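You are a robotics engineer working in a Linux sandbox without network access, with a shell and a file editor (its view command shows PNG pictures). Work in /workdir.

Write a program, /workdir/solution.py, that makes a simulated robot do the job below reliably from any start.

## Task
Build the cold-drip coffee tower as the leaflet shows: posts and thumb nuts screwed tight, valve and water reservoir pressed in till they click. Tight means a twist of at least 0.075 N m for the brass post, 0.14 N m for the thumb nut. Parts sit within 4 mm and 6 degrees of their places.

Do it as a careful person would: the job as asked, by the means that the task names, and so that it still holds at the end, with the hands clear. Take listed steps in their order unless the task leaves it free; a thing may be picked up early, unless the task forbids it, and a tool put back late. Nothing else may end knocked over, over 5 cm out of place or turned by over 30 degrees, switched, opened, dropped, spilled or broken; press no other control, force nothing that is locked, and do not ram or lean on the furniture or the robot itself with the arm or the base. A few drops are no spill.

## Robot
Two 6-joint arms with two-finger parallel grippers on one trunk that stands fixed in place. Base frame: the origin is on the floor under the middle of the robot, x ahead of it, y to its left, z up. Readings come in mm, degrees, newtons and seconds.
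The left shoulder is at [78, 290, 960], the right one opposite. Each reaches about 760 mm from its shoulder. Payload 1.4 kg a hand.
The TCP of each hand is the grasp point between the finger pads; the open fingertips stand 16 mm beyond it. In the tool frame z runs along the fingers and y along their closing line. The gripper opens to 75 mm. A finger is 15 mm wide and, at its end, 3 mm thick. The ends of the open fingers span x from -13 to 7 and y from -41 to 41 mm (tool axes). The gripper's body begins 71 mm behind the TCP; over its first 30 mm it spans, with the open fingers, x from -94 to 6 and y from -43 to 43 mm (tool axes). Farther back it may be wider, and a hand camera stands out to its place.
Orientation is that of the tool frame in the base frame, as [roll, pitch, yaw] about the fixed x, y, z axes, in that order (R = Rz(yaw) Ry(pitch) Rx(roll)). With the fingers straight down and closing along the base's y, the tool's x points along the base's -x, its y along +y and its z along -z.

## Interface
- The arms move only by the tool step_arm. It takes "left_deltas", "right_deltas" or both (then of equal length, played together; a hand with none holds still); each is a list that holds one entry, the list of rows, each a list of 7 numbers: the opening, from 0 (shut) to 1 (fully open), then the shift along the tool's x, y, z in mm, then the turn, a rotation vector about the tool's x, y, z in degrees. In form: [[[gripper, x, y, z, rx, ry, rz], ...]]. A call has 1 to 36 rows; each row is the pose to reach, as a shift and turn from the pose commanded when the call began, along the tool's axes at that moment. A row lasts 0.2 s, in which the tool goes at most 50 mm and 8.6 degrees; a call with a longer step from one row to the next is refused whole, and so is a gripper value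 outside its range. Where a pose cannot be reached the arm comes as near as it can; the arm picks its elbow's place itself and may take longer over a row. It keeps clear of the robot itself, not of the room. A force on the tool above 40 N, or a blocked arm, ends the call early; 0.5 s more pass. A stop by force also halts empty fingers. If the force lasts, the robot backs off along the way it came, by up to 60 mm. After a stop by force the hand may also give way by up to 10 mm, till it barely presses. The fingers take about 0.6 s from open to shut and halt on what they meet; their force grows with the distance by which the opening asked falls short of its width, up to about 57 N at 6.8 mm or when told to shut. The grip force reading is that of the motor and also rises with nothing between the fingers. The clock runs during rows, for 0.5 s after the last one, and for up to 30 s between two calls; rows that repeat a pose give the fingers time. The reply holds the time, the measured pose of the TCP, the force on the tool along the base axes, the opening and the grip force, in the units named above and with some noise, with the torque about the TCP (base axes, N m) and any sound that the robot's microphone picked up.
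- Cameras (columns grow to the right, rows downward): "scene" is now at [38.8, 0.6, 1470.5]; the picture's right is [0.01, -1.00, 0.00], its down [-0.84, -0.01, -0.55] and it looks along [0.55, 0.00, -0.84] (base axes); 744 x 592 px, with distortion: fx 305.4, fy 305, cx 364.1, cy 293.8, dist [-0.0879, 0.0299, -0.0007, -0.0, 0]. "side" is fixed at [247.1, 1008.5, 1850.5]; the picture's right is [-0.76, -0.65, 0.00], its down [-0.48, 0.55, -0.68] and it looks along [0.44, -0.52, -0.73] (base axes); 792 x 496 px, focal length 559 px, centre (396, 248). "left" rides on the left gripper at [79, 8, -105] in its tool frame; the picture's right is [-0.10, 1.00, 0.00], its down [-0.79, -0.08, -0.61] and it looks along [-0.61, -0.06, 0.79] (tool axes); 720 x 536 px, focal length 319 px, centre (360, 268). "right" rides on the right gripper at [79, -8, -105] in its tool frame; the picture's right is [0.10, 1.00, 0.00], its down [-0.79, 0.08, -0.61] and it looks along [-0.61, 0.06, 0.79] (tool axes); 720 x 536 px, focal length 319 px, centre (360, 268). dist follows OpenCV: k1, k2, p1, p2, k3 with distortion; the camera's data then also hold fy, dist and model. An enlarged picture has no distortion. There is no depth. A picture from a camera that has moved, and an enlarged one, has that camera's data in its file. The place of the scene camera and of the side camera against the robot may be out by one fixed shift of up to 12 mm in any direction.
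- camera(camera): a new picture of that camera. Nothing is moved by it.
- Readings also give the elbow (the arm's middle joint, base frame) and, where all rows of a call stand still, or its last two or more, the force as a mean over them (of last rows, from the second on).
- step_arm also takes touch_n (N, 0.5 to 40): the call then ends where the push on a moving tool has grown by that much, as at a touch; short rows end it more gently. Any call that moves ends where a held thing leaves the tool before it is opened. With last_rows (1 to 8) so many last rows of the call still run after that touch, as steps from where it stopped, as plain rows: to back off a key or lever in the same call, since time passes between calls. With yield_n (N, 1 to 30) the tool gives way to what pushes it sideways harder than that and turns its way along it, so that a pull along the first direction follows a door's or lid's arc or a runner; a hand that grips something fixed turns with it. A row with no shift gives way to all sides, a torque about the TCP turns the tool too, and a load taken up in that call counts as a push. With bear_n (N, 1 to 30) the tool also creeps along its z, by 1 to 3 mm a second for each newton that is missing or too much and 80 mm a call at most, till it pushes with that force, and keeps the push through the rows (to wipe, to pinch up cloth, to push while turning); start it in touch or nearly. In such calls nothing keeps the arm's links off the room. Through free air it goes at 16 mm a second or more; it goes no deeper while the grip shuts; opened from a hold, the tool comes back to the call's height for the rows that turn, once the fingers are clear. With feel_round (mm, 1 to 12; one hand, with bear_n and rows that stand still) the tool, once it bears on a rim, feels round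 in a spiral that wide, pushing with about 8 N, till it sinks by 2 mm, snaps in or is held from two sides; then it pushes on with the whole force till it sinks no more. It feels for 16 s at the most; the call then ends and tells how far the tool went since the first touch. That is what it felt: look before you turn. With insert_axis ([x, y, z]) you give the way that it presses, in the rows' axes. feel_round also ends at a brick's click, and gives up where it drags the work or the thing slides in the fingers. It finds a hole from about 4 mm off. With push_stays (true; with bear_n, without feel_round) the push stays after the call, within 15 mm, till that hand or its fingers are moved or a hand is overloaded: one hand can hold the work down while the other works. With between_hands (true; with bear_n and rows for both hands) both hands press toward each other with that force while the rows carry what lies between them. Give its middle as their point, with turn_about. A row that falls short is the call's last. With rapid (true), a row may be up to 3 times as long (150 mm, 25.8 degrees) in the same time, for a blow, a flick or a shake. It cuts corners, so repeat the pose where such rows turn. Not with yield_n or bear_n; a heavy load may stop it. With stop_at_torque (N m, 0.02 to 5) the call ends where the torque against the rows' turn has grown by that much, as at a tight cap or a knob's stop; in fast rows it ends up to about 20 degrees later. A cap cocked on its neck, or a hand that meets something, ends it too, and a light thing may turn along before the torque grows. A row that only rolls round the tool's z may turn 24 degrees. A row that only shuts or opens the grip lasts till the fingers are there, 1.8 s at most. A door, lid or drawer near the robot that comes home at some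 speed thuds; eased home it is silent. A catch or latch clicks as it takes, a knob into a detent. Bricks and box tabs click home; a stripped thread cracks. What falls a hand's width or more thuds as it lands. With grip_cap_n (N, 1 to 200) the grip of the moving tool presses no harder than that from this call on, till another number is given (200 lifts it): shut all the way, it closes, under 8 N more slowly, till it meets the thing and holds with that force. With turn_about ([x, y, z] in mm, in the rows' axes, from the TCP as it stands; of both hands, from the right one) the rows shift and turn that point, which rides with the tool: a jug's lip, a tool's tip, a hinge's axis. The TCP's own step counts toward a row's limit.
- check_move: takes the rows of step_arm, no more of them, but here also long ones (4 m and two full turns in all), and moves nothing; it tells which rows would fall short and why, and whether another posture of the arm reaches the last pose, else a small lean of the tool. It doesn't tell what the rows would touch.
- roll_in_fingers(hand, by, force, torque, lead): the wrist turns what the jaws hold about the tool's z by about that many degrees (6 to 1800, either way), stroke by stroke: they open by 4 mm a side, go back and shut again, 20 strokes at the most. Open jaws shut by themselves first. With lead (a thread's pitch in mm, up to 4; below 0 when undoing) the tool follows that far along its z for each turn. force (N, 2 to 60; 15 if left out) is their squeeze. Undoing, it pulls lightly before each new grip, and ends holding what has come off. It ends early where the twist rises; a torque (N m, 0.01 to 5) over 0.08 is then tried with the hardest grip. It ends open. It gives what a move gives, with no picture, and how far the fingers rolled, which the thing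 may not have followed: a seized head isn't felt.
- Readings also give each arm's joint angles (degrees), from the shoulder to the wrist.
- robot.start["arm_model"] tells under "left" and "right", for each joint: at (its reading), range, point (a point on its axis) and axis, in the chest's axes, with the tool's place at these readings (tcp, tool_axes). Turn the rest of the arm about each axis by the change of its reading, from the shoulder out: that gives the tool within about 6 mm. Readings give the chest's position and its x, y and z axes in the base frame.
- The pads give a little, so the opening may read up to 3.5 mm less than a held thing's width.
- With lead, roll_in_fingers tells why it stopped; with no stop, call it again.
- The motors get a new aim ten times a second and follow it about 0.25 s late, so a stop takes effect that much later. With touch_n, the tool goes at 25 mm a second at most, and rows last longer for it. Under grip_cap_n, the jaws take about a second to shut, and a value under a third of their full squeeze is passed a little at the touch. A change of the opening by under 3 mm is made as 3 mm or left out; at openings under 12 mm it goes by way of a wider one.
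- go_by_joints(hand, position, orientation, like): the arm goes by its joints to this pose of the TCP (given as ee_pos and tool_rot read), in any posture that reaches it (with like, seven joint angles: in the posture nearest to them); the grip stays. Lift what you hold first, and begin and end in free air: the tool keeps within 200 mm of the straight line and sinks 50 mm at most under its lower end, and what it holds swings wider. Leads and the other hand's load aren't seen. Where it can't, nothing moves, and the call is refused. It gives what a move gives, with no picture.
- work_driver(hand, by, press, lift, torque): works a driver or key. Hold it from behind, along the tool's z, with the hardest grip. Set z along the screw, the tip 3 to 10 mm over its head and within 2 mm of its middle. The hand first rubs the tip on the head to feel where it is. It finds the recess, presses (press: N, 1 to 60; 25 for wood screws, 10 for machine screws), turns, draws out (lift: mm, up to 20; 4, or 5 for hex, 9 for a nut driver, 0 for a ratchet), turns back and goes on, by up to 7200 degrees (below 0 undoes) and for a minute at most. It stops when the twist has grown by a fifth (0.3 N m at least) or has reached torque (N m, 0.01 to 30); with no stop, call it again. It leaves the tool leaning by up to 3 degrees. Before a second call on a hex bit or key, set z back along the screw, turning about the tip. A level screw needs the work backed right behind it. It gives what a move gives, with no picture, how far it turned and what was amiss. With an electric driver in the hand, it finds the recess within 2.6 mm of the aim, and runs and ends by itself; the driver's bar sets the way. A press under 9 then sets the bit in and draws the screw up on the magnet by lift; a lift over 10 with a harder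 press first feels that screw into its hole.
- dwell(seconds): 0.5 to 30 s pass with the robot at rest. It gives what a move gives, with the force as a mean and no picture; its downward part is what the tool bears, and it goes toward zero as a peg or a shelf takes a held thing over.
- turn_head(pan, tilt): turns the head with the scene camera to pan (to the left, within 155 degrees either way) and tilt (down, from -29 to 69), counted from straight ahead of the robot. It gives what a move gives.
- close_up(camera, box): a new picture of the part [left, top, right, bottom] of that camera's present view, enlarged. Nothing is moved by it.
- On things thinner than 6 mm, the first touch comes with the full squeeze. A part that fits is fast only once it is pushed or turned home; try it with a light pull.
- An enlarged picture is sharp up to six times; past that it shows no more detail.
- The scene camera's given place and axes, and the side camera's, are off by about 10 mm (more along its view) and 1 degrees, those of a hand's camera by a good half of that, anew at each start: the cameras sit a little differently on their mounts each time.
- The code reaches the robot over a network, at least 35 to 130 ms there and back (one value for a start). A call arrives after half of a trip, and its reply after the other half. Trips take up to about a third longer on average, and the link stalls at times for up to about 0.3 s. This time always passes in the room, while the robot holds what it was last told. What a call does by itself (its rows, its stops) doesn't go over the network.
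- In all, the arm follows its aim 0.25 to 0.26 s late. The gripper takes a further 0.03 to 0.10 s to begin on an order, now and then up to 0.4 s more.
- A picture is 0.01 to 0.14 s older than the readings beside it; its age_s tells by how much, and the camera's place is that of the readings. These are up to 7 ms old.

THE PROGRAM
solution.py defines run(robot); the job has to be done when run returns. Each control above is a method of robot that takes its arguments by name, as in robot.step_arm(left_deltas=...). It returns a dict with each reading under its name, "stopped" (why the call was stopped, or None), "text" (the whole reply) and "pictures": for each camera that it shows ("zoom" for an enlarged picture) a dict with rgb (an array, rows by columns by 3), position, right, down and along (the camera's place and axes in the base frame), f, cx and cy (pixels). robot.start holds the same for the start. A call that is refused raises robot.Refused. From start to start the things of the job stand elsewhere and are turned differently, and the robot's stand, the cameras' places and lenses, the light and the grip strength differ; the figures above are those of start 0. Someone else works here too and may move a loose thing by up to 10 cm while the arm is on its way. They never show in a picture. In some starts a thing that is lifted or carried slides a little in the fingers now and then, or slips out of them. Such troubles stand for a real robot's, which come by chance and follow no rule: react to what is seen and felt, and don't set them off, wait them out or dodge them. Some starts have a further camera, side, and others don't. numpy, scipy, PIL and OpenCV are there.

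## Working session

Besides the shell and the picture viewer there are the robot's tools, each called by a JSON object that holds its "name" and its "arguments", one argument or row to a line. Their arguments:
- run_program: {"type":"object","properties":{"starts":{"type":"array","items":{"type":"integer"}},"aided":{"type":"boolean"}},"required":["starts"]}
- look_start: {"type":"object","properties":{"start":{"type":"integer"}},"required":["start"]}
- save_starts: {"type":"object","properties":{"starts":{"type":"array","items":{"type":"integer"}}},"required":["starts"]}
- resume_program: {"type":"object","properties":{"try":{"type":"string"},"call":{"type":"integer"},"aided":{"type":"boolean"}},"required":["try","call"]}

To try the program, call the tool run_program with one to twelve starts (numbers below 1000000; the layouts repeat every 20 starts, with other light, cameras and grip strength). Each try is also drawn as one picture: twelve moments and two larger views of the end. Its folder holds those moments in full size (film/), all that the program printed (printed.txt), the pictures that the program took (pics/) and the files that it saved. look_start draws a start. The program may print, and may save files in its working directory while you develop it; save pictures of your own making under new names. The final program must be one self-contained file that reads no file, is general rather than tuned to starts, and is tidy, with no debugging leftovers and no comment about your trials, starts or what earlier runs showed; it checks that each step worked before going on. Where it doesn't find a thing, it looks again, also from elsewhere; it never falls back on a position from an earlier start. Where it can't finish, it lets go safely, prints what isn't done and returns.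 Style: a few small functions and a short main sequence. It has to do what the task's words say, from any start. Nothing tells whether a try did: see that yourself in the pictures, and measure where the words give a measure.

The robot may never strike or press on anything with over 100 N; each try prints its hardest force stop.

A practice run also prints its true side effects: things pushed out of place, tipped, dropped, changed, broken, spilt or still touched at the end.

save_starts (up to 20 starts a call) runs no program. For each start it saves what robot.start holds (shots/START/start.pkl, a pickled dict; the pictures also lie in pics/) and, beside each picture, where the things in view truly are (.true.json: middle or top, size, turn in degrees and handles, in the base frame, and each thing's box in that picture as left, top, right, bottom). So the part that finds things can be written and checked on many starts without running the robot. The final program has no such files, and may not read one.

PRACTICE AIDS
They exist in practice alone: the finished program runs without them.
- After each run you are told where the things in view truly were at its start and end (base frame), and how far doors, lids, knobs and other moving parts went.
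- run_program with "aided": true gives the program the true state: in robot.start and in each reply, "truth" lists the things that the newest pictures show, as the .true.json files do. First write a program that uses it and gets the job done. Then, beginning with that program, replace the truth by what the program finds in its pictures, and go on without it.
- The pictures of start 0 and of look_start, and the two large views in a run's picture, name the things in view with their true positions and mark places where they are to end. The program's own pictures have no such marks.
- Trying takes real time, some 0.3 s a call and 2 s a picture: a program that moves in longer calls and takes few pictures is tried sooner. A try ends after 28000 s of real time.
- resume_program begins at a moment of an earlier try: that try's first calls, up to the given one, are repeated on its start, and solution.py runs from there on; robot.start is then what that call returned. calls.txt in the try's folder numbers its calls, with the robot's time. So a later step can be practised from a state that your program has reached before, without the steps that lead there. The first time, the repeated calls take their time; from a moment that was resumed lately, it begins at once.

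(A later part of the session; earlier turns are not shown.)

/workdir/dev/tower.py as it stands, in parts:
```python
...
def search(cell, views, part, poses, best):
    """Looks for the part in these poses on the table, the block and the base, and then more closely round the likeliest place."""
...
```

View /workdir/runs/045_start165/film.png

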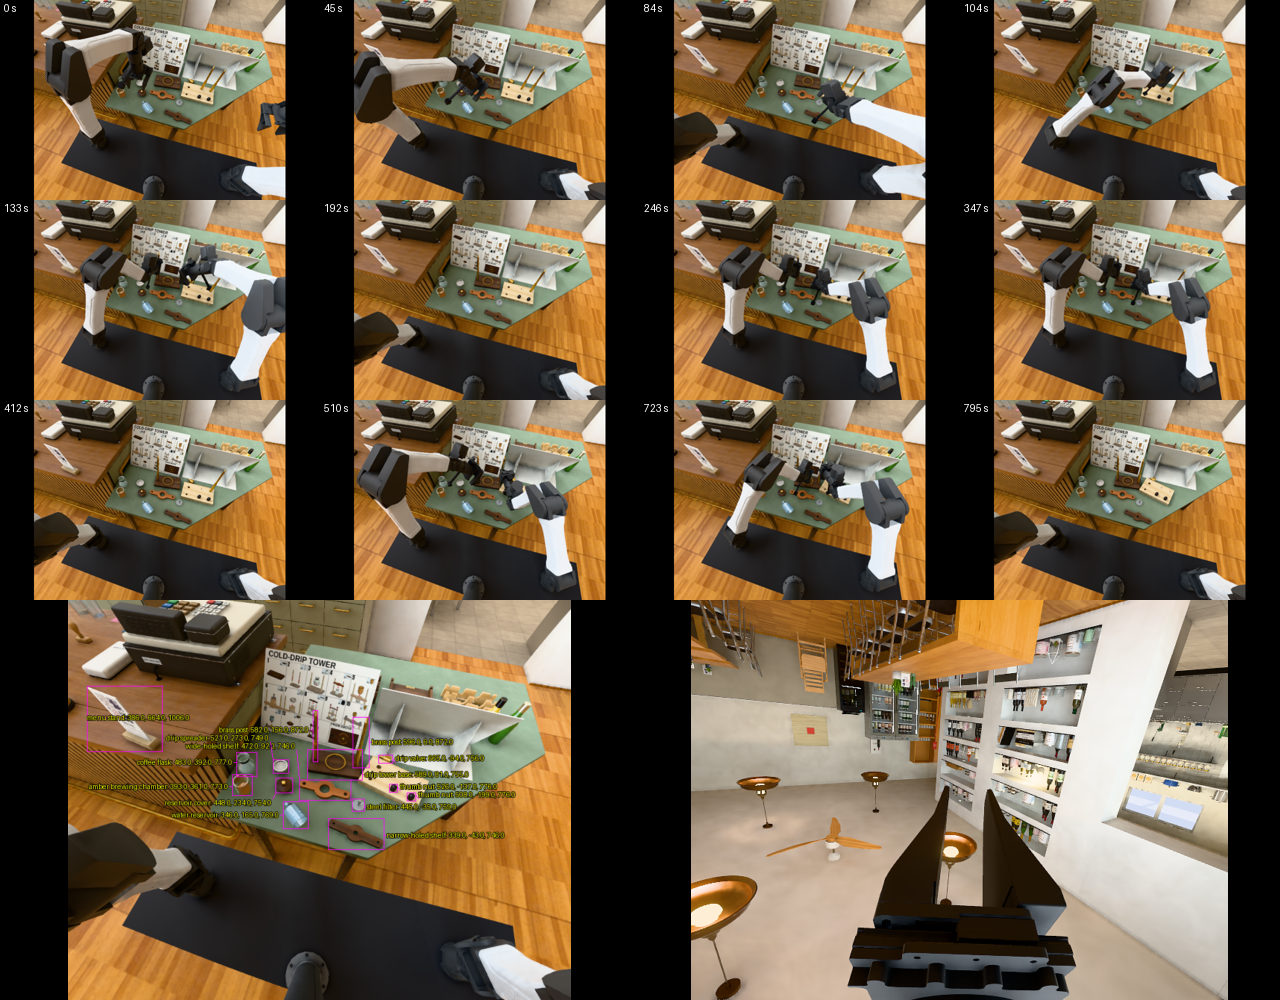

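```bash
cd /workdir/runs/045_start165; python3 - <<'EOF'
import cv2,numpy as np
fs=['v0081l0.jpg','v0081s1.jpg','v0081r2.jpg','v0087l0.jpg','v0087s1.jpg','v0087r2.jpg']
ims=[cv2.resize(cv2.imread(f),(600,450)) for f in fs]
cv2.imwrite('/tmp/a.jpg',np.vstack([np.hstack(ims[:3]),np.hstack(ims[3:])]))
EOF
grep -o "^[0-9]* LOOK [0-9.]* \['scene'\].*block [^|]*" moves.txt | cut -c1-200; awk '$1>=50 && $1<=75' moves.txt | sed 's/bias \[[^]]*\]//' | cut -c1-230;  awk '$1>=208 && $1<=232' moves.txt | sed 's/bias \[[^]]*\]//' | cut -c1-230
```

```text
60 LOOK 0.78 ['scene'] | base 654,0.54 [ 0.01 -0.04 -0.  ] [-0.    0.02  0.01] | block 354,0.86 [-0.   -0.01  0.  ] [-0.01 -0.02 -0.  ] 
108 LOOK 0.81 ['scene'] | base 613,0.75 [ 0.15 -0.06  0.  ] [-0.    0.01  0.01] | block 385,0.86 [-0.12  0.02  0.  ] [-0.01 -0.02 -0.01] 
210 LOOK 0.82 ['scene'] | base 608,0.76 [-0.05 -0.01  0.01] [-0.02  0.01  0.03] | block 385,0.86 [0.08 0.01 0.01] [-0.01 -0.02  0.04] 
50 LOOK 0.70 ['right'] right [ 0.11 -1.54  1.14] 0.16
51 87.2 r 8 p [427.1  -8.5 907.4] lag [-0.21  0.59 -1.25  0.12 -0.34 -0.46] -+----  gap 74.9 0.1 F [-0.4, -1.7, 0.2] [0.0, 0.05, -0.03]
52 LOOK 0.63 ['right'] right [ 0.41  0.62 -0.6 ] 0.11
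53 91.8 r 15 p [ 191.  -541.7 1291.5] lag [-1.18 -0.44 -0.39  0.56 -1.04 -0.15] ---+++  gap 74.9 0.0 F [0.9, -0.3, -1.4] [0.02, -0.05, 0.04]
53 ## STEP 0 post
60 LOOK 0.78 ['scene'] | base 654,0.54 [ 0.01 -0.04 -0.  ] [-0.    0.02  0.01] | block 354,0.86 [-0.   -0.01  0.  ] [-0.01 -0.02 -0.  ] | wide shelf 343,0.95 [-0.03  0.03 -0.  ] [ 0. -0. -0.] | narrow shelf 289,0.95 [-0.    0.02 -
60 ## post aside 318.9 height 4.0 turned 0.0
60 ## PLAN post 0.1s [('left', 6, 15.8, 71, 30)]
61 97.7 l 10 p [ 581.3  349.5 1141.8] lag [ 0.45  0.38  0.37 -1.2   0.23 -0.34] ++----  gap 45.6 0.1 F [-0.3, 0.3, 0.1] [-0.04, 0.0, 0.0]
62 100.8 l 12 p [ 545.3 -143.   877. ] lag [-0.18  1.63 -0.45 -0.28  0.12  0.39] +++-++  gap 45.6 0.0 F [0.3, 0.1, 0.9] [0.03, 0.02, -0.04]
64 LOOK 0.86 ['left', 'scene'] left [-0.17 -1.23 -0.04] 0.11 | base 22,0.58 [0.03 0.05 0.  ] [-0. -0.  0.] | post 232,0.81 [ 0.17 -0.34  0.02] [-0.05  0.03  0.  ]
65 103.5 l 6 p [ 561.1 -150.7  852.2] lag [-0.3   1.34 -1.65  1.24 -0.44  0.24] -+-+-+  gap 29.6 0.2 F [-2.1, 1.8, 0.3] [0.01, 0.0, 0.02]
66 106.0 l 9 p [ 573.9 -162.6  833. ] lag [-0.26  0.99 -0.98  0.81 -0.25  0.09] -+-+-+  gap 29.6 0.1 F [-2.1, 2.0, 0.1] [-0.01, -0.03, 0.04]
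67 107.4 l 4 p [ 575.  -163.4  835.7] lag [ 0.09 -1.11  0.47 -0.41 -0.25  0.11] +-+--+  gap 29.6 0.0 F [2.9, -1.8, -1.5] [-0.01, -0.04, 0.03]
68 108.8 l 1 p [ 573.7 -163.2  835.9] lag [ 0.07 -0.78 -0.06 -0.32 -0.05  0.11] +-+--+  gap 15.2 25.7 F [1.9, -1.91, -0.3] [-0.05, -0.03, -0.01]
69 110.6 l 6 p [ 575.8 -165.   860.6] lag [ 0.1  -1.35 -0.83 -0.11 -0.27  0.16] +--+-+  gap 15.2 25.7 F [-0.6, 0.4, -0.9] [-0.05, 0.0, -0.01]
70 112.3 l 5 p [ 574.5 -164.2  871.3] lag [ 0.1  -1.62 -1.52  0.4  -0.11  0.15] +--+-+  gap 15.2 26.3 F [-0.6, 0.4, -2.0] [-0.03, -0.01, 0.0]
71 116.2 l 15 p [576.2 155.1 868.3] lag [-0.27 -1.46  0.53 -1.72  0.29  0.14] --+-++  gap 15.2 25.8 F [1.1, -0.9, -1.4] [-0.02, 0.01, -0.06]
72 119.0 r 9 p [ 494.2 -402.4 1133.4] lag [ 0.23  1.14 -0.42 -0.7  -0.34 -0.27] +++---  gap 74.9 0.0 F [-0.2, 0.9, 0.2] [0.02, 0.01, -0.05]
73 121.6 r 10 p [505.5 -17.1 911.3] lag [-0.1   2.04 -1.56  0.73 -0.58 -0.81] +++---  gap 74.9 0.1 F [0.1, -0.3, -0.2] [-0.02, 0.04, 0.01]
210 LOOK 0.82 ['scene'] | base 608,0.76 [-0.05 -0.01  0.01] [-0.02  0.01  0.03] | block 385,0.86 [0.08 0.01 0.01] [-0.01 -0.02  0.04] | wide shelf 343,0.95 [-0.08 -0.   -0.  ] [ 0.   -0.    0.04] | narrow shelf 289,0.94 [ 0.   -0.
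210 ## post aside 240.3 height 3.7 turned 0.2
210 ## PLAN post 0.1s [('right', 4, 15.8, 71, 30)]
211 417.9 r 14 p [ 538.2 -234.1  876.9] lag [ 0.44  1.29 -0.72 -0.06  0.38  0.23] ++--++  gap 45.2 0.1 F [-1.5, -0.2, 0.5] [-0.02, 0.01, 0.03]
213 LOOK 0.85 ['right', 'scene'] right [ 1.6  -1.14  1.62] 0.20 | base 125,0.81 [ 0.28 -0.24 -0.01] [-0.    0.01 -0.12] | post 338,0.85 [-0.48  0.2   0.04] [-0.01  0.01  0.  ]
214 420.5 r 6 p [ 551.8 -232.   851.1] lag [ 0.57  0.95 -0.78 -0.61  0.62  0.2 ] ++--++  gap 29.2 0.1 F [-1.2, -0.3, -0.3] [-0.01, -0.02, 0.02]
215 422.3 r 6 p [ 568.4 -228.2  831.7] lag [ 0.29  0.81 -0.85 -0.59  0.16  0.21] ++--++  gap 29.2 0.1 F [-2.3, -0.4, 1.7] [0.0, 0.04, 0.01]
216 423.8 r 4 p [ 572.  -228.3  837.3] lag [-0.53 -0.92 -0.66 -0.25 -0.44  0.11] -----+  gap 29.2 0.0 F [-0.3, 0.8, -0.7] [0.0, 0.0, -0.02]
217 425.2 r 4 p [ 572.2 -230.5  837.1] lag [-0.24  0.97 -0.52  0.35 -0.23 -0.06] -+-+-+  gap 29.2 0.0 F [-1.3, 0.0, -0.1] [-0.02, -0.01, 0.01]
218 426.6 r 1 p [ 572.4 -230.1  836.8] lag [-0.18  0.89 -0.41  0.26  0.08  0.03] -+-+-+  gap 15.2 25.6 F [-1.08, 0.04, 0.58] [0.01, -0.02, -0.01]
219 428.4 r 6 p [ 573.9 -230.2  857.7] lag [-0.22 -1.14 -0.8  -0.81  0.03 -0.02] ---+-+  gap 15.2 26.2 F [0.2, 0.5, -3.2] [0.02, -0.03, -0.04]
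220 430.8 r 6 p [ 575.9 -228.3  878.9] lag [ 0.08 -1.01 -0.58 -0.51 -0.19 -0.12] +--+++  gap 10.5 28.2 F [0.3, -0.4, -1.0] [0.02, -0.03, 0.03]
221 434.0 r 12 p [586.6  10.7 867.7] lag [ 0.21  0.61 -1.3  -0.4   0.04  0.04] ++-+++  gap 10.5 28.5 F [-1.7, -1.4, -1.2] [0.02, -0.03, 0.01]
222 437.6 l 13 p [462.3 147.8 909.4] lag [-0.39  1.29 -0.66  0.29 -0.99 -0.93] +++---  gap 74.5 0.2 F [0.5, -0.3, 0.8] [0.02, -0.01, 0.01]
225 LOOK 0.63 ['right', 'scene', 'left'] left [ 0.96  1.79 -0.06] 0.20 right [-0.62  1.03 -1.4 ] 0.12 | base 1435,0.68 [-0.38 -0.04  0.  ] [-0.03  0.    0.07] | post 153,0.45 [ 3.14 -1.65 -4.17] [ 0.19  3.01 -0.35]
226 441.2 r 9 p [588.8  11.1 864.8] lag [-0.3   0.62  0.49 -2.09 -0.26 -0.  ] -++--+  gap 10.5 28.4 F [0.3, -1.1, 1.4] [-0.09, 0.12, -0.02]
227 442.9 r 5 p [590.2  12.1 864.5] lag [-0.24  1.01  0.91 -2.3  -0.07  0.  ] -++--+  gap 10.5 28.2 F [-0.6, -0.4, 0.6] [-0.13, 0.1, -0.02]
230 LOOK 0.63 ['right', 'scene', 'left'] left [ 0.13 -0.07  0.13] 0.06 right [-0.22  0.65  0.4 ] 0.12 | base 1370,0.69 [-0.   -0.03  0.  ] [-0.02  0.01 -0.04] | post 155,0.42 [ 2.84  0.44 -6.23] [-0.18  3.83  0.44]
```

View /tmp/a.jpg

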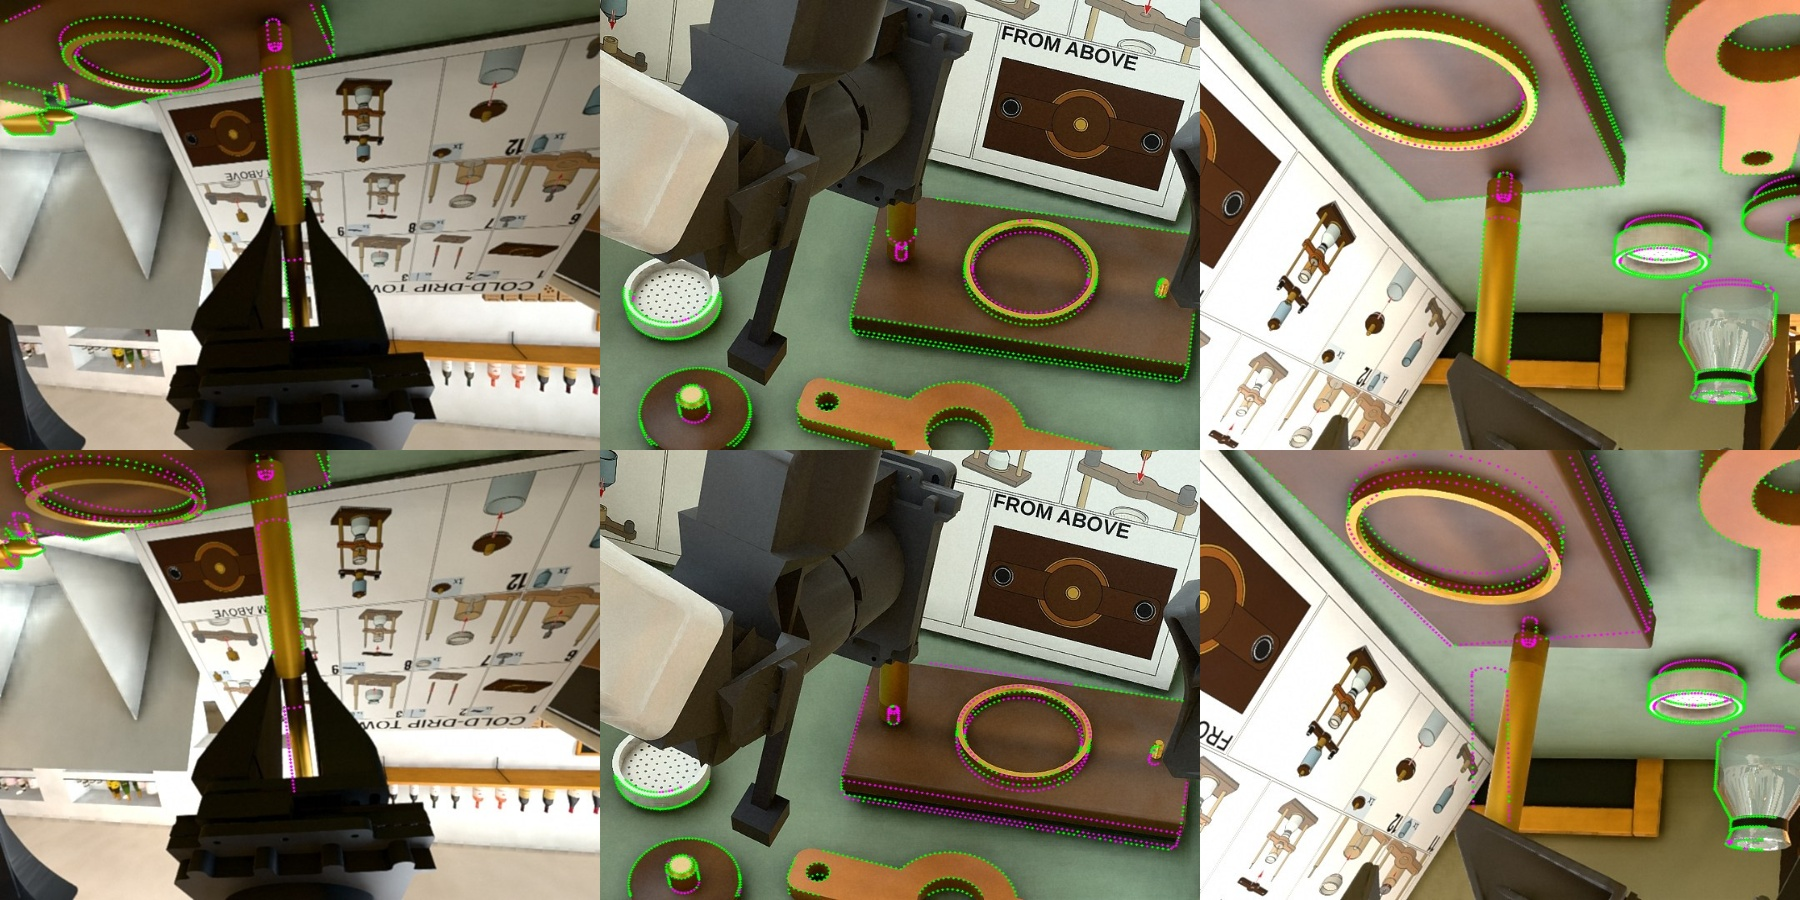

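```bash
cd /workdir/runs/045_start165; awk '$1>=231 && $1<=275' moves.txt | sed 's/bias \[[^]]*\]//; s/lag \[[^]]*\]//' | cut -c1-230; cd /workdir/dev; python3 - <<'EOF'
import glob,re,numpy as np,collections
D=collections.defaultdict(list)
for f in sorted(glob.glob('/workdir/runs/0[34]*_start*/moves.txt')):
    held=False
    for line in open(f):
        m=re.search(r'gap ([\d.]+) ([\d.]+) F',line)
        if m and line.split()[2] in 'lr': 
            D['_'+line.split()[2]]=[float(m[2])>10]
        if ' LOOK ' in line and ("'left'" in line or "'right'" in line) and (D['_l']==[True] or D['_r']==[True]):
            m=re.findall(r'\| ([a-z ]+) (\d+),([\d.]+) \[([^]]*)\]',line)
            if m and m[-1][0]!='base':
                n,p,s,v=m[-1];d=np.linalg.norm([float(x) for x in v.split()]);D[n].append((d,f[14:26],line.split()[0],s,v))
for n,L in D.items():
    if n[0]=='_': continue
    d=np.array([x[0] for x in L]);print(n,len(d),np.percentile(d,[50,90,99]).round(1),(d>4).sum())
print(*[x[1:] for x in D['post'] if x[0]>3.5],sep='\n')
EOF
```

```text
233 LOOK 0.67 ['right', 'scene', 'left'] left [-0.01  0.06  3.13] 0.80 right [-0.19  0.91  0.43] 0.13 | base 1328,0.69 [-0.08 -0.1   0.02] [-0.11  0.1  -0.12] | post 206,0.84 [ 6.   -0.17  0.75] [ 0.45  0.51 -0.  ]
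234 455.1 r 25 p [581.9   8.  865. ]  +++-+-  gap 10.1 27.6 F [-0.7, -0.6, 0.6] [-0.06, 0.12, 0.01]
235 456.6 r 4 p [582.8   8.5 864.6]  +++-++  gap 10.1 27.9 F [-0.8, -1.1, 2.2] [-0.07, 0.11, -0.04]
235 ## post aside 2.3 height 17.6 turned 0.8
235 ## post aside 2.3 height 17.6 turned 0.8
236 458.2 r 5 p [582.3   7.7 875. ]  +-++++  gap 10.1 28.7 F [2.1, 0.5, -2.2] [-0.02, -0.05, 0.02]
237 459.6 r 4 p [582.7   8.7 878.2]  +--+++  gap 10.1 27.8 F [0.9, 0.2, -2.4] [0.04, 0.0, 0.03]
238 461.2 r 5 p [580.1   8.  865.8]  +++-++  gap 10.1 28.3 F [0.4, -0.4, -1.2] [-0.02, 0.01, -0.03]
241 LOOK 0.66 ['right', 'scene', 'left'] left [-0.27 -0.53 -2.8 ] 0.68 right [ 0.19 -0.89  0.16] 0.22 | base 1289,0.71 [ 0.02  0.2  -0.01] [ 0.05 -0.01  0.15] | post 216,0.56 [ 1.78  0.66 -6.57] [-0.12  2.7   0.58]
242 464.6 r 8 p [582.7   9.6 865.8]  +++-+-  gap 10.1 28.2 F [-0.7, 0.0, 1.3] [-0.03, 0.13, 0.03]
243 466.0 r 4 p [584.9  10.4 866. ]  ++--+-  gap 10.1 28.3 F [-0.8, -0.8, 0.1] [-0.06, 0.14, 0.01]
243 ## post aside 1.6 height 18.8 turned 0.5
244 468.4 r 9 p [589.   13.1 864.6]  ++--+-  gap 10.1 27.9 F [-1.3, -1.6, 1.9] [-0.06, 0.04, -0.05]
247 LOOK 0.65 ['right', 'scene', 'left'] left [-0.13  0.02  0.17] 0.11 right [ 0.    0.71 -0.33] 0.13 | base 1223,0.71 [ 0.05  0.17 -0.01] [ 0.04 -0.01  0.01] | post 232,0.39 [ 1.02  0.46 -2.74] [-0.01  0.21  0.03]
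250 LOOK 0.71 ['right', 'scene', 'left'] left [-0.32 -0.13  0.26] 0.15 right [ 0.78  1.34 -0.64] 0.33 | base 1222,0.71 [ 0.13  0.32 -0.05] [ 0.16 -0.05  0.11] | post 227,0.88 [ 5.7  -0.18 -1.71] [-4.51 -0.22  0.34]
250 ## post aside 9.9 height 14.5 turned 10.9
250 ## post aside 9.9 height 14.5 turned 10.9
251 476.1 r 5 p [589.4  14.3 880.7]  +-+++-  gap 10.1 28.7 F [0.4, 0.6, -0.9] [0.01, -0.04, 0.03]
252 481.0 r 21 p [584.3   7.4 872.7]  -++--+  gap 10.1 28.3 F [-0.5, -0.4, -1.5] [-0.1, 0.1, 0.01]
253 482.6 r 5 p [583.6   7.4 870.5]  ++--++  gap 10.1 28.6 F [-3.2, -2.5, 1.8] [-0.25, 0.43, 0.02]
256 LOOK 0.70 ['right', 'scene', 'left'] left [ 0.15  0.04 -0.16] 0.08 right [-1.39 -1.58 -0.34] 0.25 | base 1003,0.70 [-0.06 -0.03 -0.  ] [ 0.   -0.   -0.02] | post 282,0.85 [-0.36  0.13 -4.13] [ 0.01  3.46 -0.12]
257 486.5 r 10 p [585.6   7.8 883. ]  ++--++  gap 10.1 28.6 F [-3.1, -2.2, 3.5] [-0.28, 0.46, -0.01]
258 488.3 r 6 p [586.5   8.6 882.9]  ++-+++  gap 10.1 28.1 F [-7.2, -5.6, 8.9] [-0.97, 1.62, 0.08]
258 ## post aside 6.6 height 32.9 turned 2.2
258 ## post aside 6.6 height 32.9 turned 2.2
259 489.7 r 4 p [586.4   8.5 885.3]  ++--++  gap 10.1 28.2 F [-3.0, -2.0, 3.1] [-0.2, 0.4, 0.01]
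260 491.8 r 7 p [580.6  10.6 878.7]  +-++++  gap 10.1 28.6 F [2.6, 0.5, -3.2] [0.01, -0.04, -0.03]
261 493.4 r 5 p [582.6  11.1 880.1]  -+---+  gap 10.1 28.4 F [-4.8, -1.2, 3.3] [-0.49, 0.88, -0.07]
264 LOOK 0.67 ['right', 'scene', 'left'] left [0.73 0.21 0.18] 0.37 right [-0.76  0.63  1.58] 0.14 | base 918,0.71 [-0.04 -0.15  0.  ] [-0.02 -0.   -0.09] | post 292,0.84 [ 0.45 -0.08 -4.57] [ 0.03  2.55 -0.01]
265 496.7 r 7 p [584.4  11.5 890.2]  -+---+  gap 10.1 28.4 F [-7.0, -2.6, 7.3] [-0.72, 1.43, -0.16]
266 498.9 r 8 p [583.7  11.4 890.8]  -+++--  gap 10.1 28.3 F [-8.7, -3.2, 12.3] [-1.11, 2.31, -0.22]
266 ## post aside 8.5 height 40.1 turned 4.0
266 ## post aside 8.5 height 40.1 turned 4.0
267 500.6 r 5 p [584.8  10.5 895.5]  -+----  gap 10.1 27.6 F [-6.3, -3.0, 8.5] [-0.77, 1.38, -0.05]
268 503.2 r 10 p [585.6   6.6 882.8]  --++--  gap 10.1 28.0 F [1.2, 0.1, -2.0] [0.02, 0.0, -0.02]
269 504.8 r 5 p [586.8   7.9 885. ]  ++--++  gap 10.1 27.7 F [-6.5, -4.3, 7.9] [-0.97, 1.39, -0.08]
272 LOOK 0.65 ['right', 'scene', 'left'] left [-0.53 -0.07  0.22] 0.22 right [ 1.02 -1.39 -0.55] 0.18 | base 899,0.71 [ 0.12  0.21 -0.  ] [-0.02 -0.    0.09] | post 300,0.83 [ 1.26  0.   -0.17] [-0.01  0.11 -0.02]
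273 507.9 r 6 p [586.1   5.9 885.7]  ++++++  gap 10.1 28.0 F [-4.9, -4.7, 9.6] [-1.06, 1.36, -0.04]
274 509.9 r 7 p [585.6   5.4 886.1]  ++-+++  gap 10.1 29.1 F [-8.8, -5.6, 9.3] [-1.21, 1.71, -0.1]
274 ## post aside 8.6 height 34.1 turned 3.6
274 ## post aside 8.6 height 34.1 turned 3.6
275 511.4 r 4 p [585.9   3.9 887. ]  ++--++  gap 10.1 27.8 F [-12.6, -6.8, 11.7] [-1.57, 2.49, -0.3]
post 1826 [0.4 2.  7.8] 61
flask 285 [ 0.4  2.5 22.1] 18
wide shelf 818 [0.2 1.2 4.2] 9
chamber 248 [0.4 1.5 5. ] 4
filter 211 [0.1 1.  3.3] 0
spreader 217 [0.2 1.2 2.6] 2
narrow shelf 505 [0.2 2.  4.6] 12
nut 1330 [0.4 2.7 4.4] 79
valve 530 [0.2 1.3 4.5] 7
reservoir 317 [0.2 0.8 3.7] 3
cover 224 [0.4 1.7 3.3] 0
('030_start44/', '204', '0.91', ' 1.83  0.24 -2.99')
('036_start25/', '81', '0.32', ' -2.38  -4.21 -11.28')
('036_start25/', '93', '0.37', ' 0.18 -1.19  9.53')
('036_start25/', '98', '0.39', '-1.4  -0.82  4.12')
('036_start25/', '108', '0.39', '-2.3   2.15  1.71')
('036_start25/', '149', '0.39', ' 0.97 -4.77 -7.86')
('036_start25/', '213', '0.35', '-0.25 -3.51  0.49')
('036_start27/', '86', '0.31', ' 1.97 -3.47 -4.72')
('036_start27/', '88', '0.42', '4.94 1.67 5.4 ')
('036_start27/', '104', '0.30', ' 3.99 -3.68 -2.92')
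('036_start27/', '106', '0.48', '5.99 1.59 7.22')
('037_start87/', '73', '0.37', ' 1.27 -2.46 -5.82')
('037_start87/', '76', '0.70', ' -0.34   2.17 -18.95')
('037_start87/', '230', '0.21', '3.65 1.42 0.96')
('037_start87/', '232', '0.21', '4.66 4.65 1.11')
('037_start87/', '255', '0.22', '3.3  1.94 0.85')
('037_start87/', '257', '0.40', '  7.42  17.81 -13.42')
('037_start87/', '280', '0.31', ' 4.2  10.85 -2.17')
('037_start87/', '282', '0.28', ' 7.29 12.07 -4.78')
('037_start87/', '308', '0.20', ' 9.54 18.47  0.53')
('037_start87/', '423', '0.33', ' 0.92 -5.76 -0.63')
('037_start87/', '431', '0.32', ' 5.48 12.62 -2.52')
('037_start87/', '442', '0.68', '-14.64   2.95 -15.07')
('037_start91/', '87', '0.88', ' 2.59 -0.14 -4.75')
('038_start102', '227', '0.91', ' 1.8   0.45 -3.11')
('038_start104', '192', '0.89', ' 2.   -0.26 -3.43')
('038_start104', '205', '0.88', ' 2.07 -0.1  -4.24')
('038_start110', '296', '0.92', ' 1.8  -0.59 -3.36')
('038_start118', '214', '0.91', ' 1.98  0.06 -3.49')
('039_start122', '206', '0.92', ' 1.56  0.03 -3.2 ')
('039_start124', '216', '0.90', ' 1.93 -0.04 -3.61')
('039_start129', '222', '0.88', '1.38 1.5  4.71')
('039_start130', '234', '0.87', ' 2.2  -0.23 -4.16')
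('039_start130', '247', '0.88', ' 1.62 -0.14 -3.83')
('039_start139', '88', '0.94', ' 1.06 -4.7   2.58')
('043_start161', '271', '0.35', '-0.9   1.69  3.06')
('043_start161', '274', '0.66', '12.16 -0.35  3.23')
('043_start161', '279', '0.30', '-1.63 -0.08  3.58')
('043_start161', '282', '0.71', '10.71  0.05  2.17')
('043_start161', '290', '0.34', ' 0.05  2.09 -2.81')
('043_start161', '293', '0.74', '7.34 0.   0.8 ')
('043_start161', '301', '0.51', '-0.45  0.34 -7.26')
('043_start161', '309', '0.47', '-2.85  0.87 -3.03')
('043_start161', '317', '0.30', '-1.59  0.06  5.9 ')
('043_start161', '320', '0.81', ' 7.69 -0.02 -1.79')
('043_start161', '362', '0.81', '1.65 0.05 3.29')
('043_start161', '368', '0.81', ' 3.5   0.11 -2.13')
('043_start161', '374', '0.82', '-2.14  0.16  6.68')
('043_start161', '382', '0.90', '2.86 0.04 2.66')
('043_start162', '83', '0.64', ' 4.23 -0.73 -7.72')
('043_start162', '109', '0.84', '-2.87 -1.27  8.75')
('043_start178', '202', '0.83', ' 3.63  0.08 -4.76')
('043_start178', '255', '0.55', ' 1.85  0.36 -4.15')
('043_start178', '263', '0.48', ' 1.81  1.16 -7.03')
('043_start178', '272', '0.89', ' 4.39 -0.54 -4.03')
('043_start178', '322', '0.87', '-2.47 -0.37  6.47')
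('043_start178', '328', '0.95', '2.39 0.11 2.77')
('044_start162', '118', '0.53', ' 0.03 -7.02 -2.6 ')
('044_start162', '126', '0.38', ' 1.94  1.67 -7.18')
('044_start162', '134', '0.68', '11.22  4.11 -9.36')
('044_start162', '137', '0.30', '-3.93 -0.08 -5.2 ')
('044_start162', '139', '0.81', ' -4.33   4.6  -15.26')
('044_start162', '191', '0.90', ' 3.45  1.41 -0.91')
('044_start162', '247', '0.51', ' 0.78 -0.61 -3.38')
('044_start162', '255', '0.74', ' 1.18 -1.1  -5.39')
('044_start162', '271', '0.50', ' 1.45 -2.3   3.27')
('044_start162', '274', '0.82', ' 5.94 -1.07 -8.02')
('044_start162', '284', '0.73', ' 0.46  0.66 -3.83')
('045_start165', '76', '0.79', ' 2.91 -0.22 -4.76')
('045_start165', '87', '0.39', '-1.24 -2.03  3.27')
('045_start165', '90', '0.78', ' 6.95 -0.05  1.61')
('045_start165', '225', '0.45', ' 3.14 -1.65 -4.17')
('045_start165', '230', '0.42', ' 2.84  0.44 -6.23')
('045_start165', '233', '0.84', ' 6.   -0.17  0.75')
('045_start165', '241', '0.56', ' 1.78  0.66 -6.57')
('045_start165', '250', '0.88', ' 5.7  -0.18 -1.71')
('045_start165', '256', '0.85', '-0.36  0.13 -4.13')
('045_start165', '264', '0.84', ' 0.45 -0.08 -4.57')
```

```bash
cd /workdir/runs/044_start165; awk '($1>=64 && $1<=84)' moves.txt | sed 's/bias \[[^]]*\]//; s/lag \[[^]]*\]//' | cut -c1-230; n=$(grep "STEP 1 " moves.txt | cut -d' ' -f1); awk -v n=$n '($1>=n+12 && $1<=n+28)' moves.txt | sed 's/bias \[[^]]*\]//; s/lag \[[^]]*\]//' | cut -c1-230; cd ../045_start165; cat odd.txt | cut -c1-160 | tail -20; awk '$1>=276 && $1<=345' moves.txt | grep "##\|LOOK" | cut -c1-60,150-260;  python3 - <<'EOF'
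import cv2,numpy as np
fs=['v0076l0.jpg','v0076s1.jpg','v0076r2.jpg','v0225r0.jpg','v0225s1.jpg','v0225l2.jpg']
ims=[cv2.resize(cv2.imread(f),(600,450)) for f in fs]
cv2.imwrite('/tmp/a.jpg',np.vstack([np.hstack(ims[:3]),np.hstack(ims[3:])]))
EOF
```

```text
64 LOOK 0.86 ['left', 'scene'] left [ 0.53 -0.45 -0.33] 0.21 | base 23,0.58 [0.03 0.03 0.  ] [-0.   -0.    0.01] | post 259,0.81 [ 0.12 -0.31  0.02] [-0.05  0.03  0.  ]
65 103.6 l 6 p [ 561.1 -150.5  852.7]  -+-+--  gap 29.6 0.0 F [-2.3, 2.1, -0.9] [-0.02, -0.02, 0.03]
66 106.1 l 9 p [ 574.2 -162.2  833.2]  ++-+--  gap 29.6 0.1 F [-2.5, 2.4, 0.3] [-0.01, 0.0, 0.03]
67 107.5 l 4 p [ 571.3 -160.7  829.5]  +-+++-  gap 29.6 0.2 F [2.4, -1.5, -0.7] [-0.01, 0.01, -0.01]
68 108.9 l 4 p [ 574.2 -165.1  840.4]  +---+-  gap 29.6 0.1 F [-0.4, 1.3, 0.0] [-0.04, -0.01, -0.06]
69 110.3 l 1 p [ 574.6 -165.   840.7]  +---+-  gap 15.2 25.7 F [0.48, -0.13, -0.1] [0.01, 0.0, -0.05]
70 112.2 l 6 p [ 574.3 -164.7  854.1]  +--++-  gap 14.8 32.1 F [-0.7, 0.3, -1.6] [-0.05, -0.01, -0.01]
71 114.0 l 6 p [ 574.2 -165.6  873.8]  +--++-  gap 14.8 31.9 F [-0.4, 0.6, -1.0] [-0.05, 0.01, -0.01]
72 117.9 l 15 p [580.4 153.7 874.3]  --+---  gap 14.8 31.3 F [0.9, -0.9, -2.0] [0.03, 0.06, 0.02]
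73 121.5 r 11 p [ 495.  -480.4 1173.9]  +++--+  gap 74.9 0.1 F [-1.1, -0.7, 0.6] [-0.04, 0.03, -0.04]
74 124.8 r 13 p [482.3  41.6 848.9]  -++--+  gap 74.9 0.1 F [0.5, 0.4, 0.6] [-0.03, 0.03, -0.04]
77 LOOK 0.81 ['left', 'scene', 'right'] left [ 0.64  0.2  -0.67] 0.19 right [ 1.81  0.66 -0.78] 0.21 | base 1071,0.76 [-0.61  4.8  -0.01] [-0.01 -0.   -0.21] | post 208,0.88 [-0.79 -0.37 -1.29] [-0.16 -0.01  0.29]
78 127.7 l 5 p [579.4 158.7 869. ]  -++---  gap 14.8 31.6 F [0.0, 0.1, 0.4] [0.04, 0.02, 0.01]
79 129.3 l 5 p [576.5 160.4 858.4]  -++---  gap 14.8 32.3 F [-0.1, -1.0, -0.1] [-0.03, 0.04, 0.0]
82 LOOK 0.80 ['left', 'scene', 'right'] left [0.12 0.61 0.22] 0.09 right [ 0.23  0.03 -0.15] 0.11 | base 1237,0.75 [-0.02  0.13 -0.01] [-0.    0.   -0.01] | post 209,0.90 [-0.05 -0.22 -0.04] [ 0.04  0.11 -0.07]
83 132.1 l 4 p [575.7 161.  852.2]  +++-+-  gap 14.8 32.2 F [-0.7, 0.6, 0.0] [-0.01, 0.01, -0.01]
84 133.5 l 4 p [575.  160.6 848.5]  +++-+-  gap 14.8 32.1 F [0.0, 0.4, -0.8] [0.03, 0.03, -0.01]
84 ## post aside 1.8 height 13.3 turned 0.4
84 ## post aside 1.8 height 13.3 turned 0.4
188 LOOK 0.85 ['right', 'scene'] right [ 1.12 -1.89  1.2 ] 0.11 | base 103,0.81 [-0.01 -0.25 -0.01] [ 0.    0.01 -0.1 ] | post 338,0.85 [-0.44  0.2   0.03] [-0.    0.02  0.  ]
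189 369.6 r 6 p [ 554.4 -233.1  852.7]  ++--++  gap 29.6 0.1 F [-1.6, -1.5, 1.1] [0.01, 0.04, -0.01]
190 371.5 r 6 p [ 571.3 -229.1  832.1]  ++--++  gap 29.6 0.0 F [-1.7, 0.2, 0.9] [0.0, 0.04, -0.02]
191 373.0 r 4 p [ 571.4 -227.7  831.9]  +--+-+  gap 29.6 0.1 F [0.9, 0.5, -1.0] [-0.01, -0.02, -0.01]
192 374.4 r 4 p [ 571.5 -226.9  835.1]  --+--+  gap 29.6 0.0 F [1.7, 0.0, -1.6] [-0.02, 0.0, 0.01]
193 375.8 r 1 p [ 572.  -227.6  835.3]  --+--+  gap 15.2 25.7 F [1.23, 0.15, -0.19] [-0.01, 0.03, 0.01]
194 377.6 r 6 p [ 571.2 -228.1  850.2]  ---+-+  gap 15.2 25.7 F [-0.1, -0.1, -1.7] [-0.03, -0.02, 0.0]
195 379.5 r 6 p [ 571.4 -228.1  869.1]  ---+-+  gap 15.2 26.2 F [-1.0, 0.3, -1.9] [-0.02, -0.03, -0.03]
196 382.6 r 12 p [586.3  11.  866.2]  ++-+++  gap 15.2 26.2 F [-1.6, -1.3, -0.5] [0.01, -0.02, 0.02]
197 386.1 l 13 p [465.  154.8 911.9]  +++---  gap 74.5 0.1 F [-0.1, 0.1, 0.9] [-0.03, 0.02, 0.04]
200 LOOK 0.79 ['right', 'scene', 'left'] left [ 0.28 -0.47  0.83] 0.17 right [-0.72  1.28 -0.48] 0.18 | base 1429,0.70 [-0.07 -0.02 -0.02] [0.01 0.02 0.17] | post 166,0.88 [-1.2   0.84 -0.26] [ 0.18 -0.09 -0.31]
201 388.8 r 5 p [585.6  12.  861. ]  -++--+  gap 15.2 25.5 F [-0.2, 0.6, -0.9] [-0.06, 0.04, 0.0]
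202 390.5 r 5 p [586.5   9.9 853.7]  -++--+  gap 15.2 25.2 F [-0.1, 0.1, -0.7] [-0.07, 0.04, 0.0]
1 step_arm left_joint angles: [-61.3, -20.8, 0.0, 70.4, 58.9, 88.7, -0.5]
1 step_arm left_elbow: [24.9, 235.1, 1207.0]
1 step_arm right_ee_pos: [288.9, -427.0, 958.6]
1 step_arm right_tool_rot: [-179.5, -0.4, 179.9]
1 step_arm right_wrist_force: [-0.1, -0.2, -0.6]
1 step_arm right_ft_torque: [-0.01, -0.01, 0.04]
1 step_arm right_finger_gap: 74.9
1 step_arm right_finger_force: 0.2
1 step_arm right_joint angles: [-24.6, 6.6, 0.0, 102.5, 71.0, 90.6, -24.6]
1 step_arm right_elbow: [106.2, -320.9, 1221.9]
1 step_arm left joints allow a turn about the tool's z of: [120.0, -120.0]
1 step_arm chest position: [-0.2, -0.1, 959.9]
1 step_arm chest axes: [[1.0, 0.0, 0.0], [0.0, 1.0, 0.0], [0.0, 0.0, 1.0]]
1 step_arm head pan, tilt: [15.2, 58.2]
2 step_arm right joints allow a turn about the tool's z of: [120.0, -120.0]
3 camera taken
4 close_up 3.76 times; it has an f, cx and cy of its own
20 step_arm left_mean force: [0.54, -0.28, -0.05]
20 step_arm right_mean force: [0.72, 0.06, -0.03]
96 step_arm left hand out of reach, approached as far as the arm can: row 1 (row 1: the arm can't take that pose from this posture; short by 0.0 mm and 4.0 degr
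280 LOOK 0.66 ['right', 'scene', 'left'] left [ 0.15  0.31 -  -0.03] | post 299,0.82 [ 0.86  0.19 -0.64] [0.02 0.41 0.1 ]
282 ## post aside 3.5 height 20.8 turned 1.9
282 ## post aside 3.5 height 20.8 turned 1.9
288 LOOK 0.66 ['right', 'scene', 'left'] left [-0.16  0.07 -   0.02] | post 296,0.84 [ 0.76  0.07 -1.66] [0.02 0.77 0.06]
290 ## post aside 2.0 height 12.7 turned 0.6
294 LOOK 0.64 ['right', 'scene', 'left'] left [ 0.07  0.08 -1.39] | post 302,0.68 [-0.7   0.17 -0.2 ] [0.03 0.02 0.11]
294 ## post aside 0.5 height 13.6 turned 1.9
294 ## post aside 0.5 height 13.6 turned 1.9
300 LOOK 0.66 ['right', 'scene', 'left'] left [-0.02  0.27  0.01] | post 297,0.83 [ 1.61 -0.18  1.15] [-0.02 -0.81 -0.11]
302 ## post aside 1.0 height 12.7 turned 0.3
306 LOOK 0.65 ['right', 'scene', 'left'] left [-0.15 -0.06  0.  ] | post 297,0.72 [-0.97 -0.49 -2.69] [-0.04  1.44 -0.22]
306 ## post aside 0.4 height 12.5 turned 0.1
306 ## post aside 0.4 height 12.5 turned 0.1
313 LOOK 0.68 ['right', 'scene', 'left'] left [ 0.05 -0.05 -1 -0.3 ] | post 425,0.92 [-1.01 -0.52  0.52] [ 0.13 -0.07 -0.02]
313 ## post aside 0.3 height 4.5 turned 0.1
321 LOOK 0.65 ['left', 'scene'] left [-1.54 -2.74  0.5 ] 0.2
330 LOOK 0.68 ['right', 'scene', 'left'] left [ 0.29  2.1  -2] | post 572,0.82 [-0.14  0.08 -0.49] [ 0.02 -0.   -0.  ]
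336 LOOK 0.64 ['right', 'scene', 'left'] left [-0.16 -0.06    -0.06] | post 520,0.82 [-0.01 -0.01  0.27] [-0.  0. -0.]
340 LOOK 0.68 ['right', 'scene', 'left'] left [-0.04 -0.04  1 -0.01] | post 466,0.82 [-0.01  0.   -0.13] [ 0. -0. -0.]
344 LOOK 0.71 ['right', 'scene', 'left'] left [ 0.25 -0.12 -   0.01] | post 364,0.84 [ 0.01 -0.01 -0.02] [-0.   -0.01 -0.  ]
345 ## twist 0.00 66 11
```

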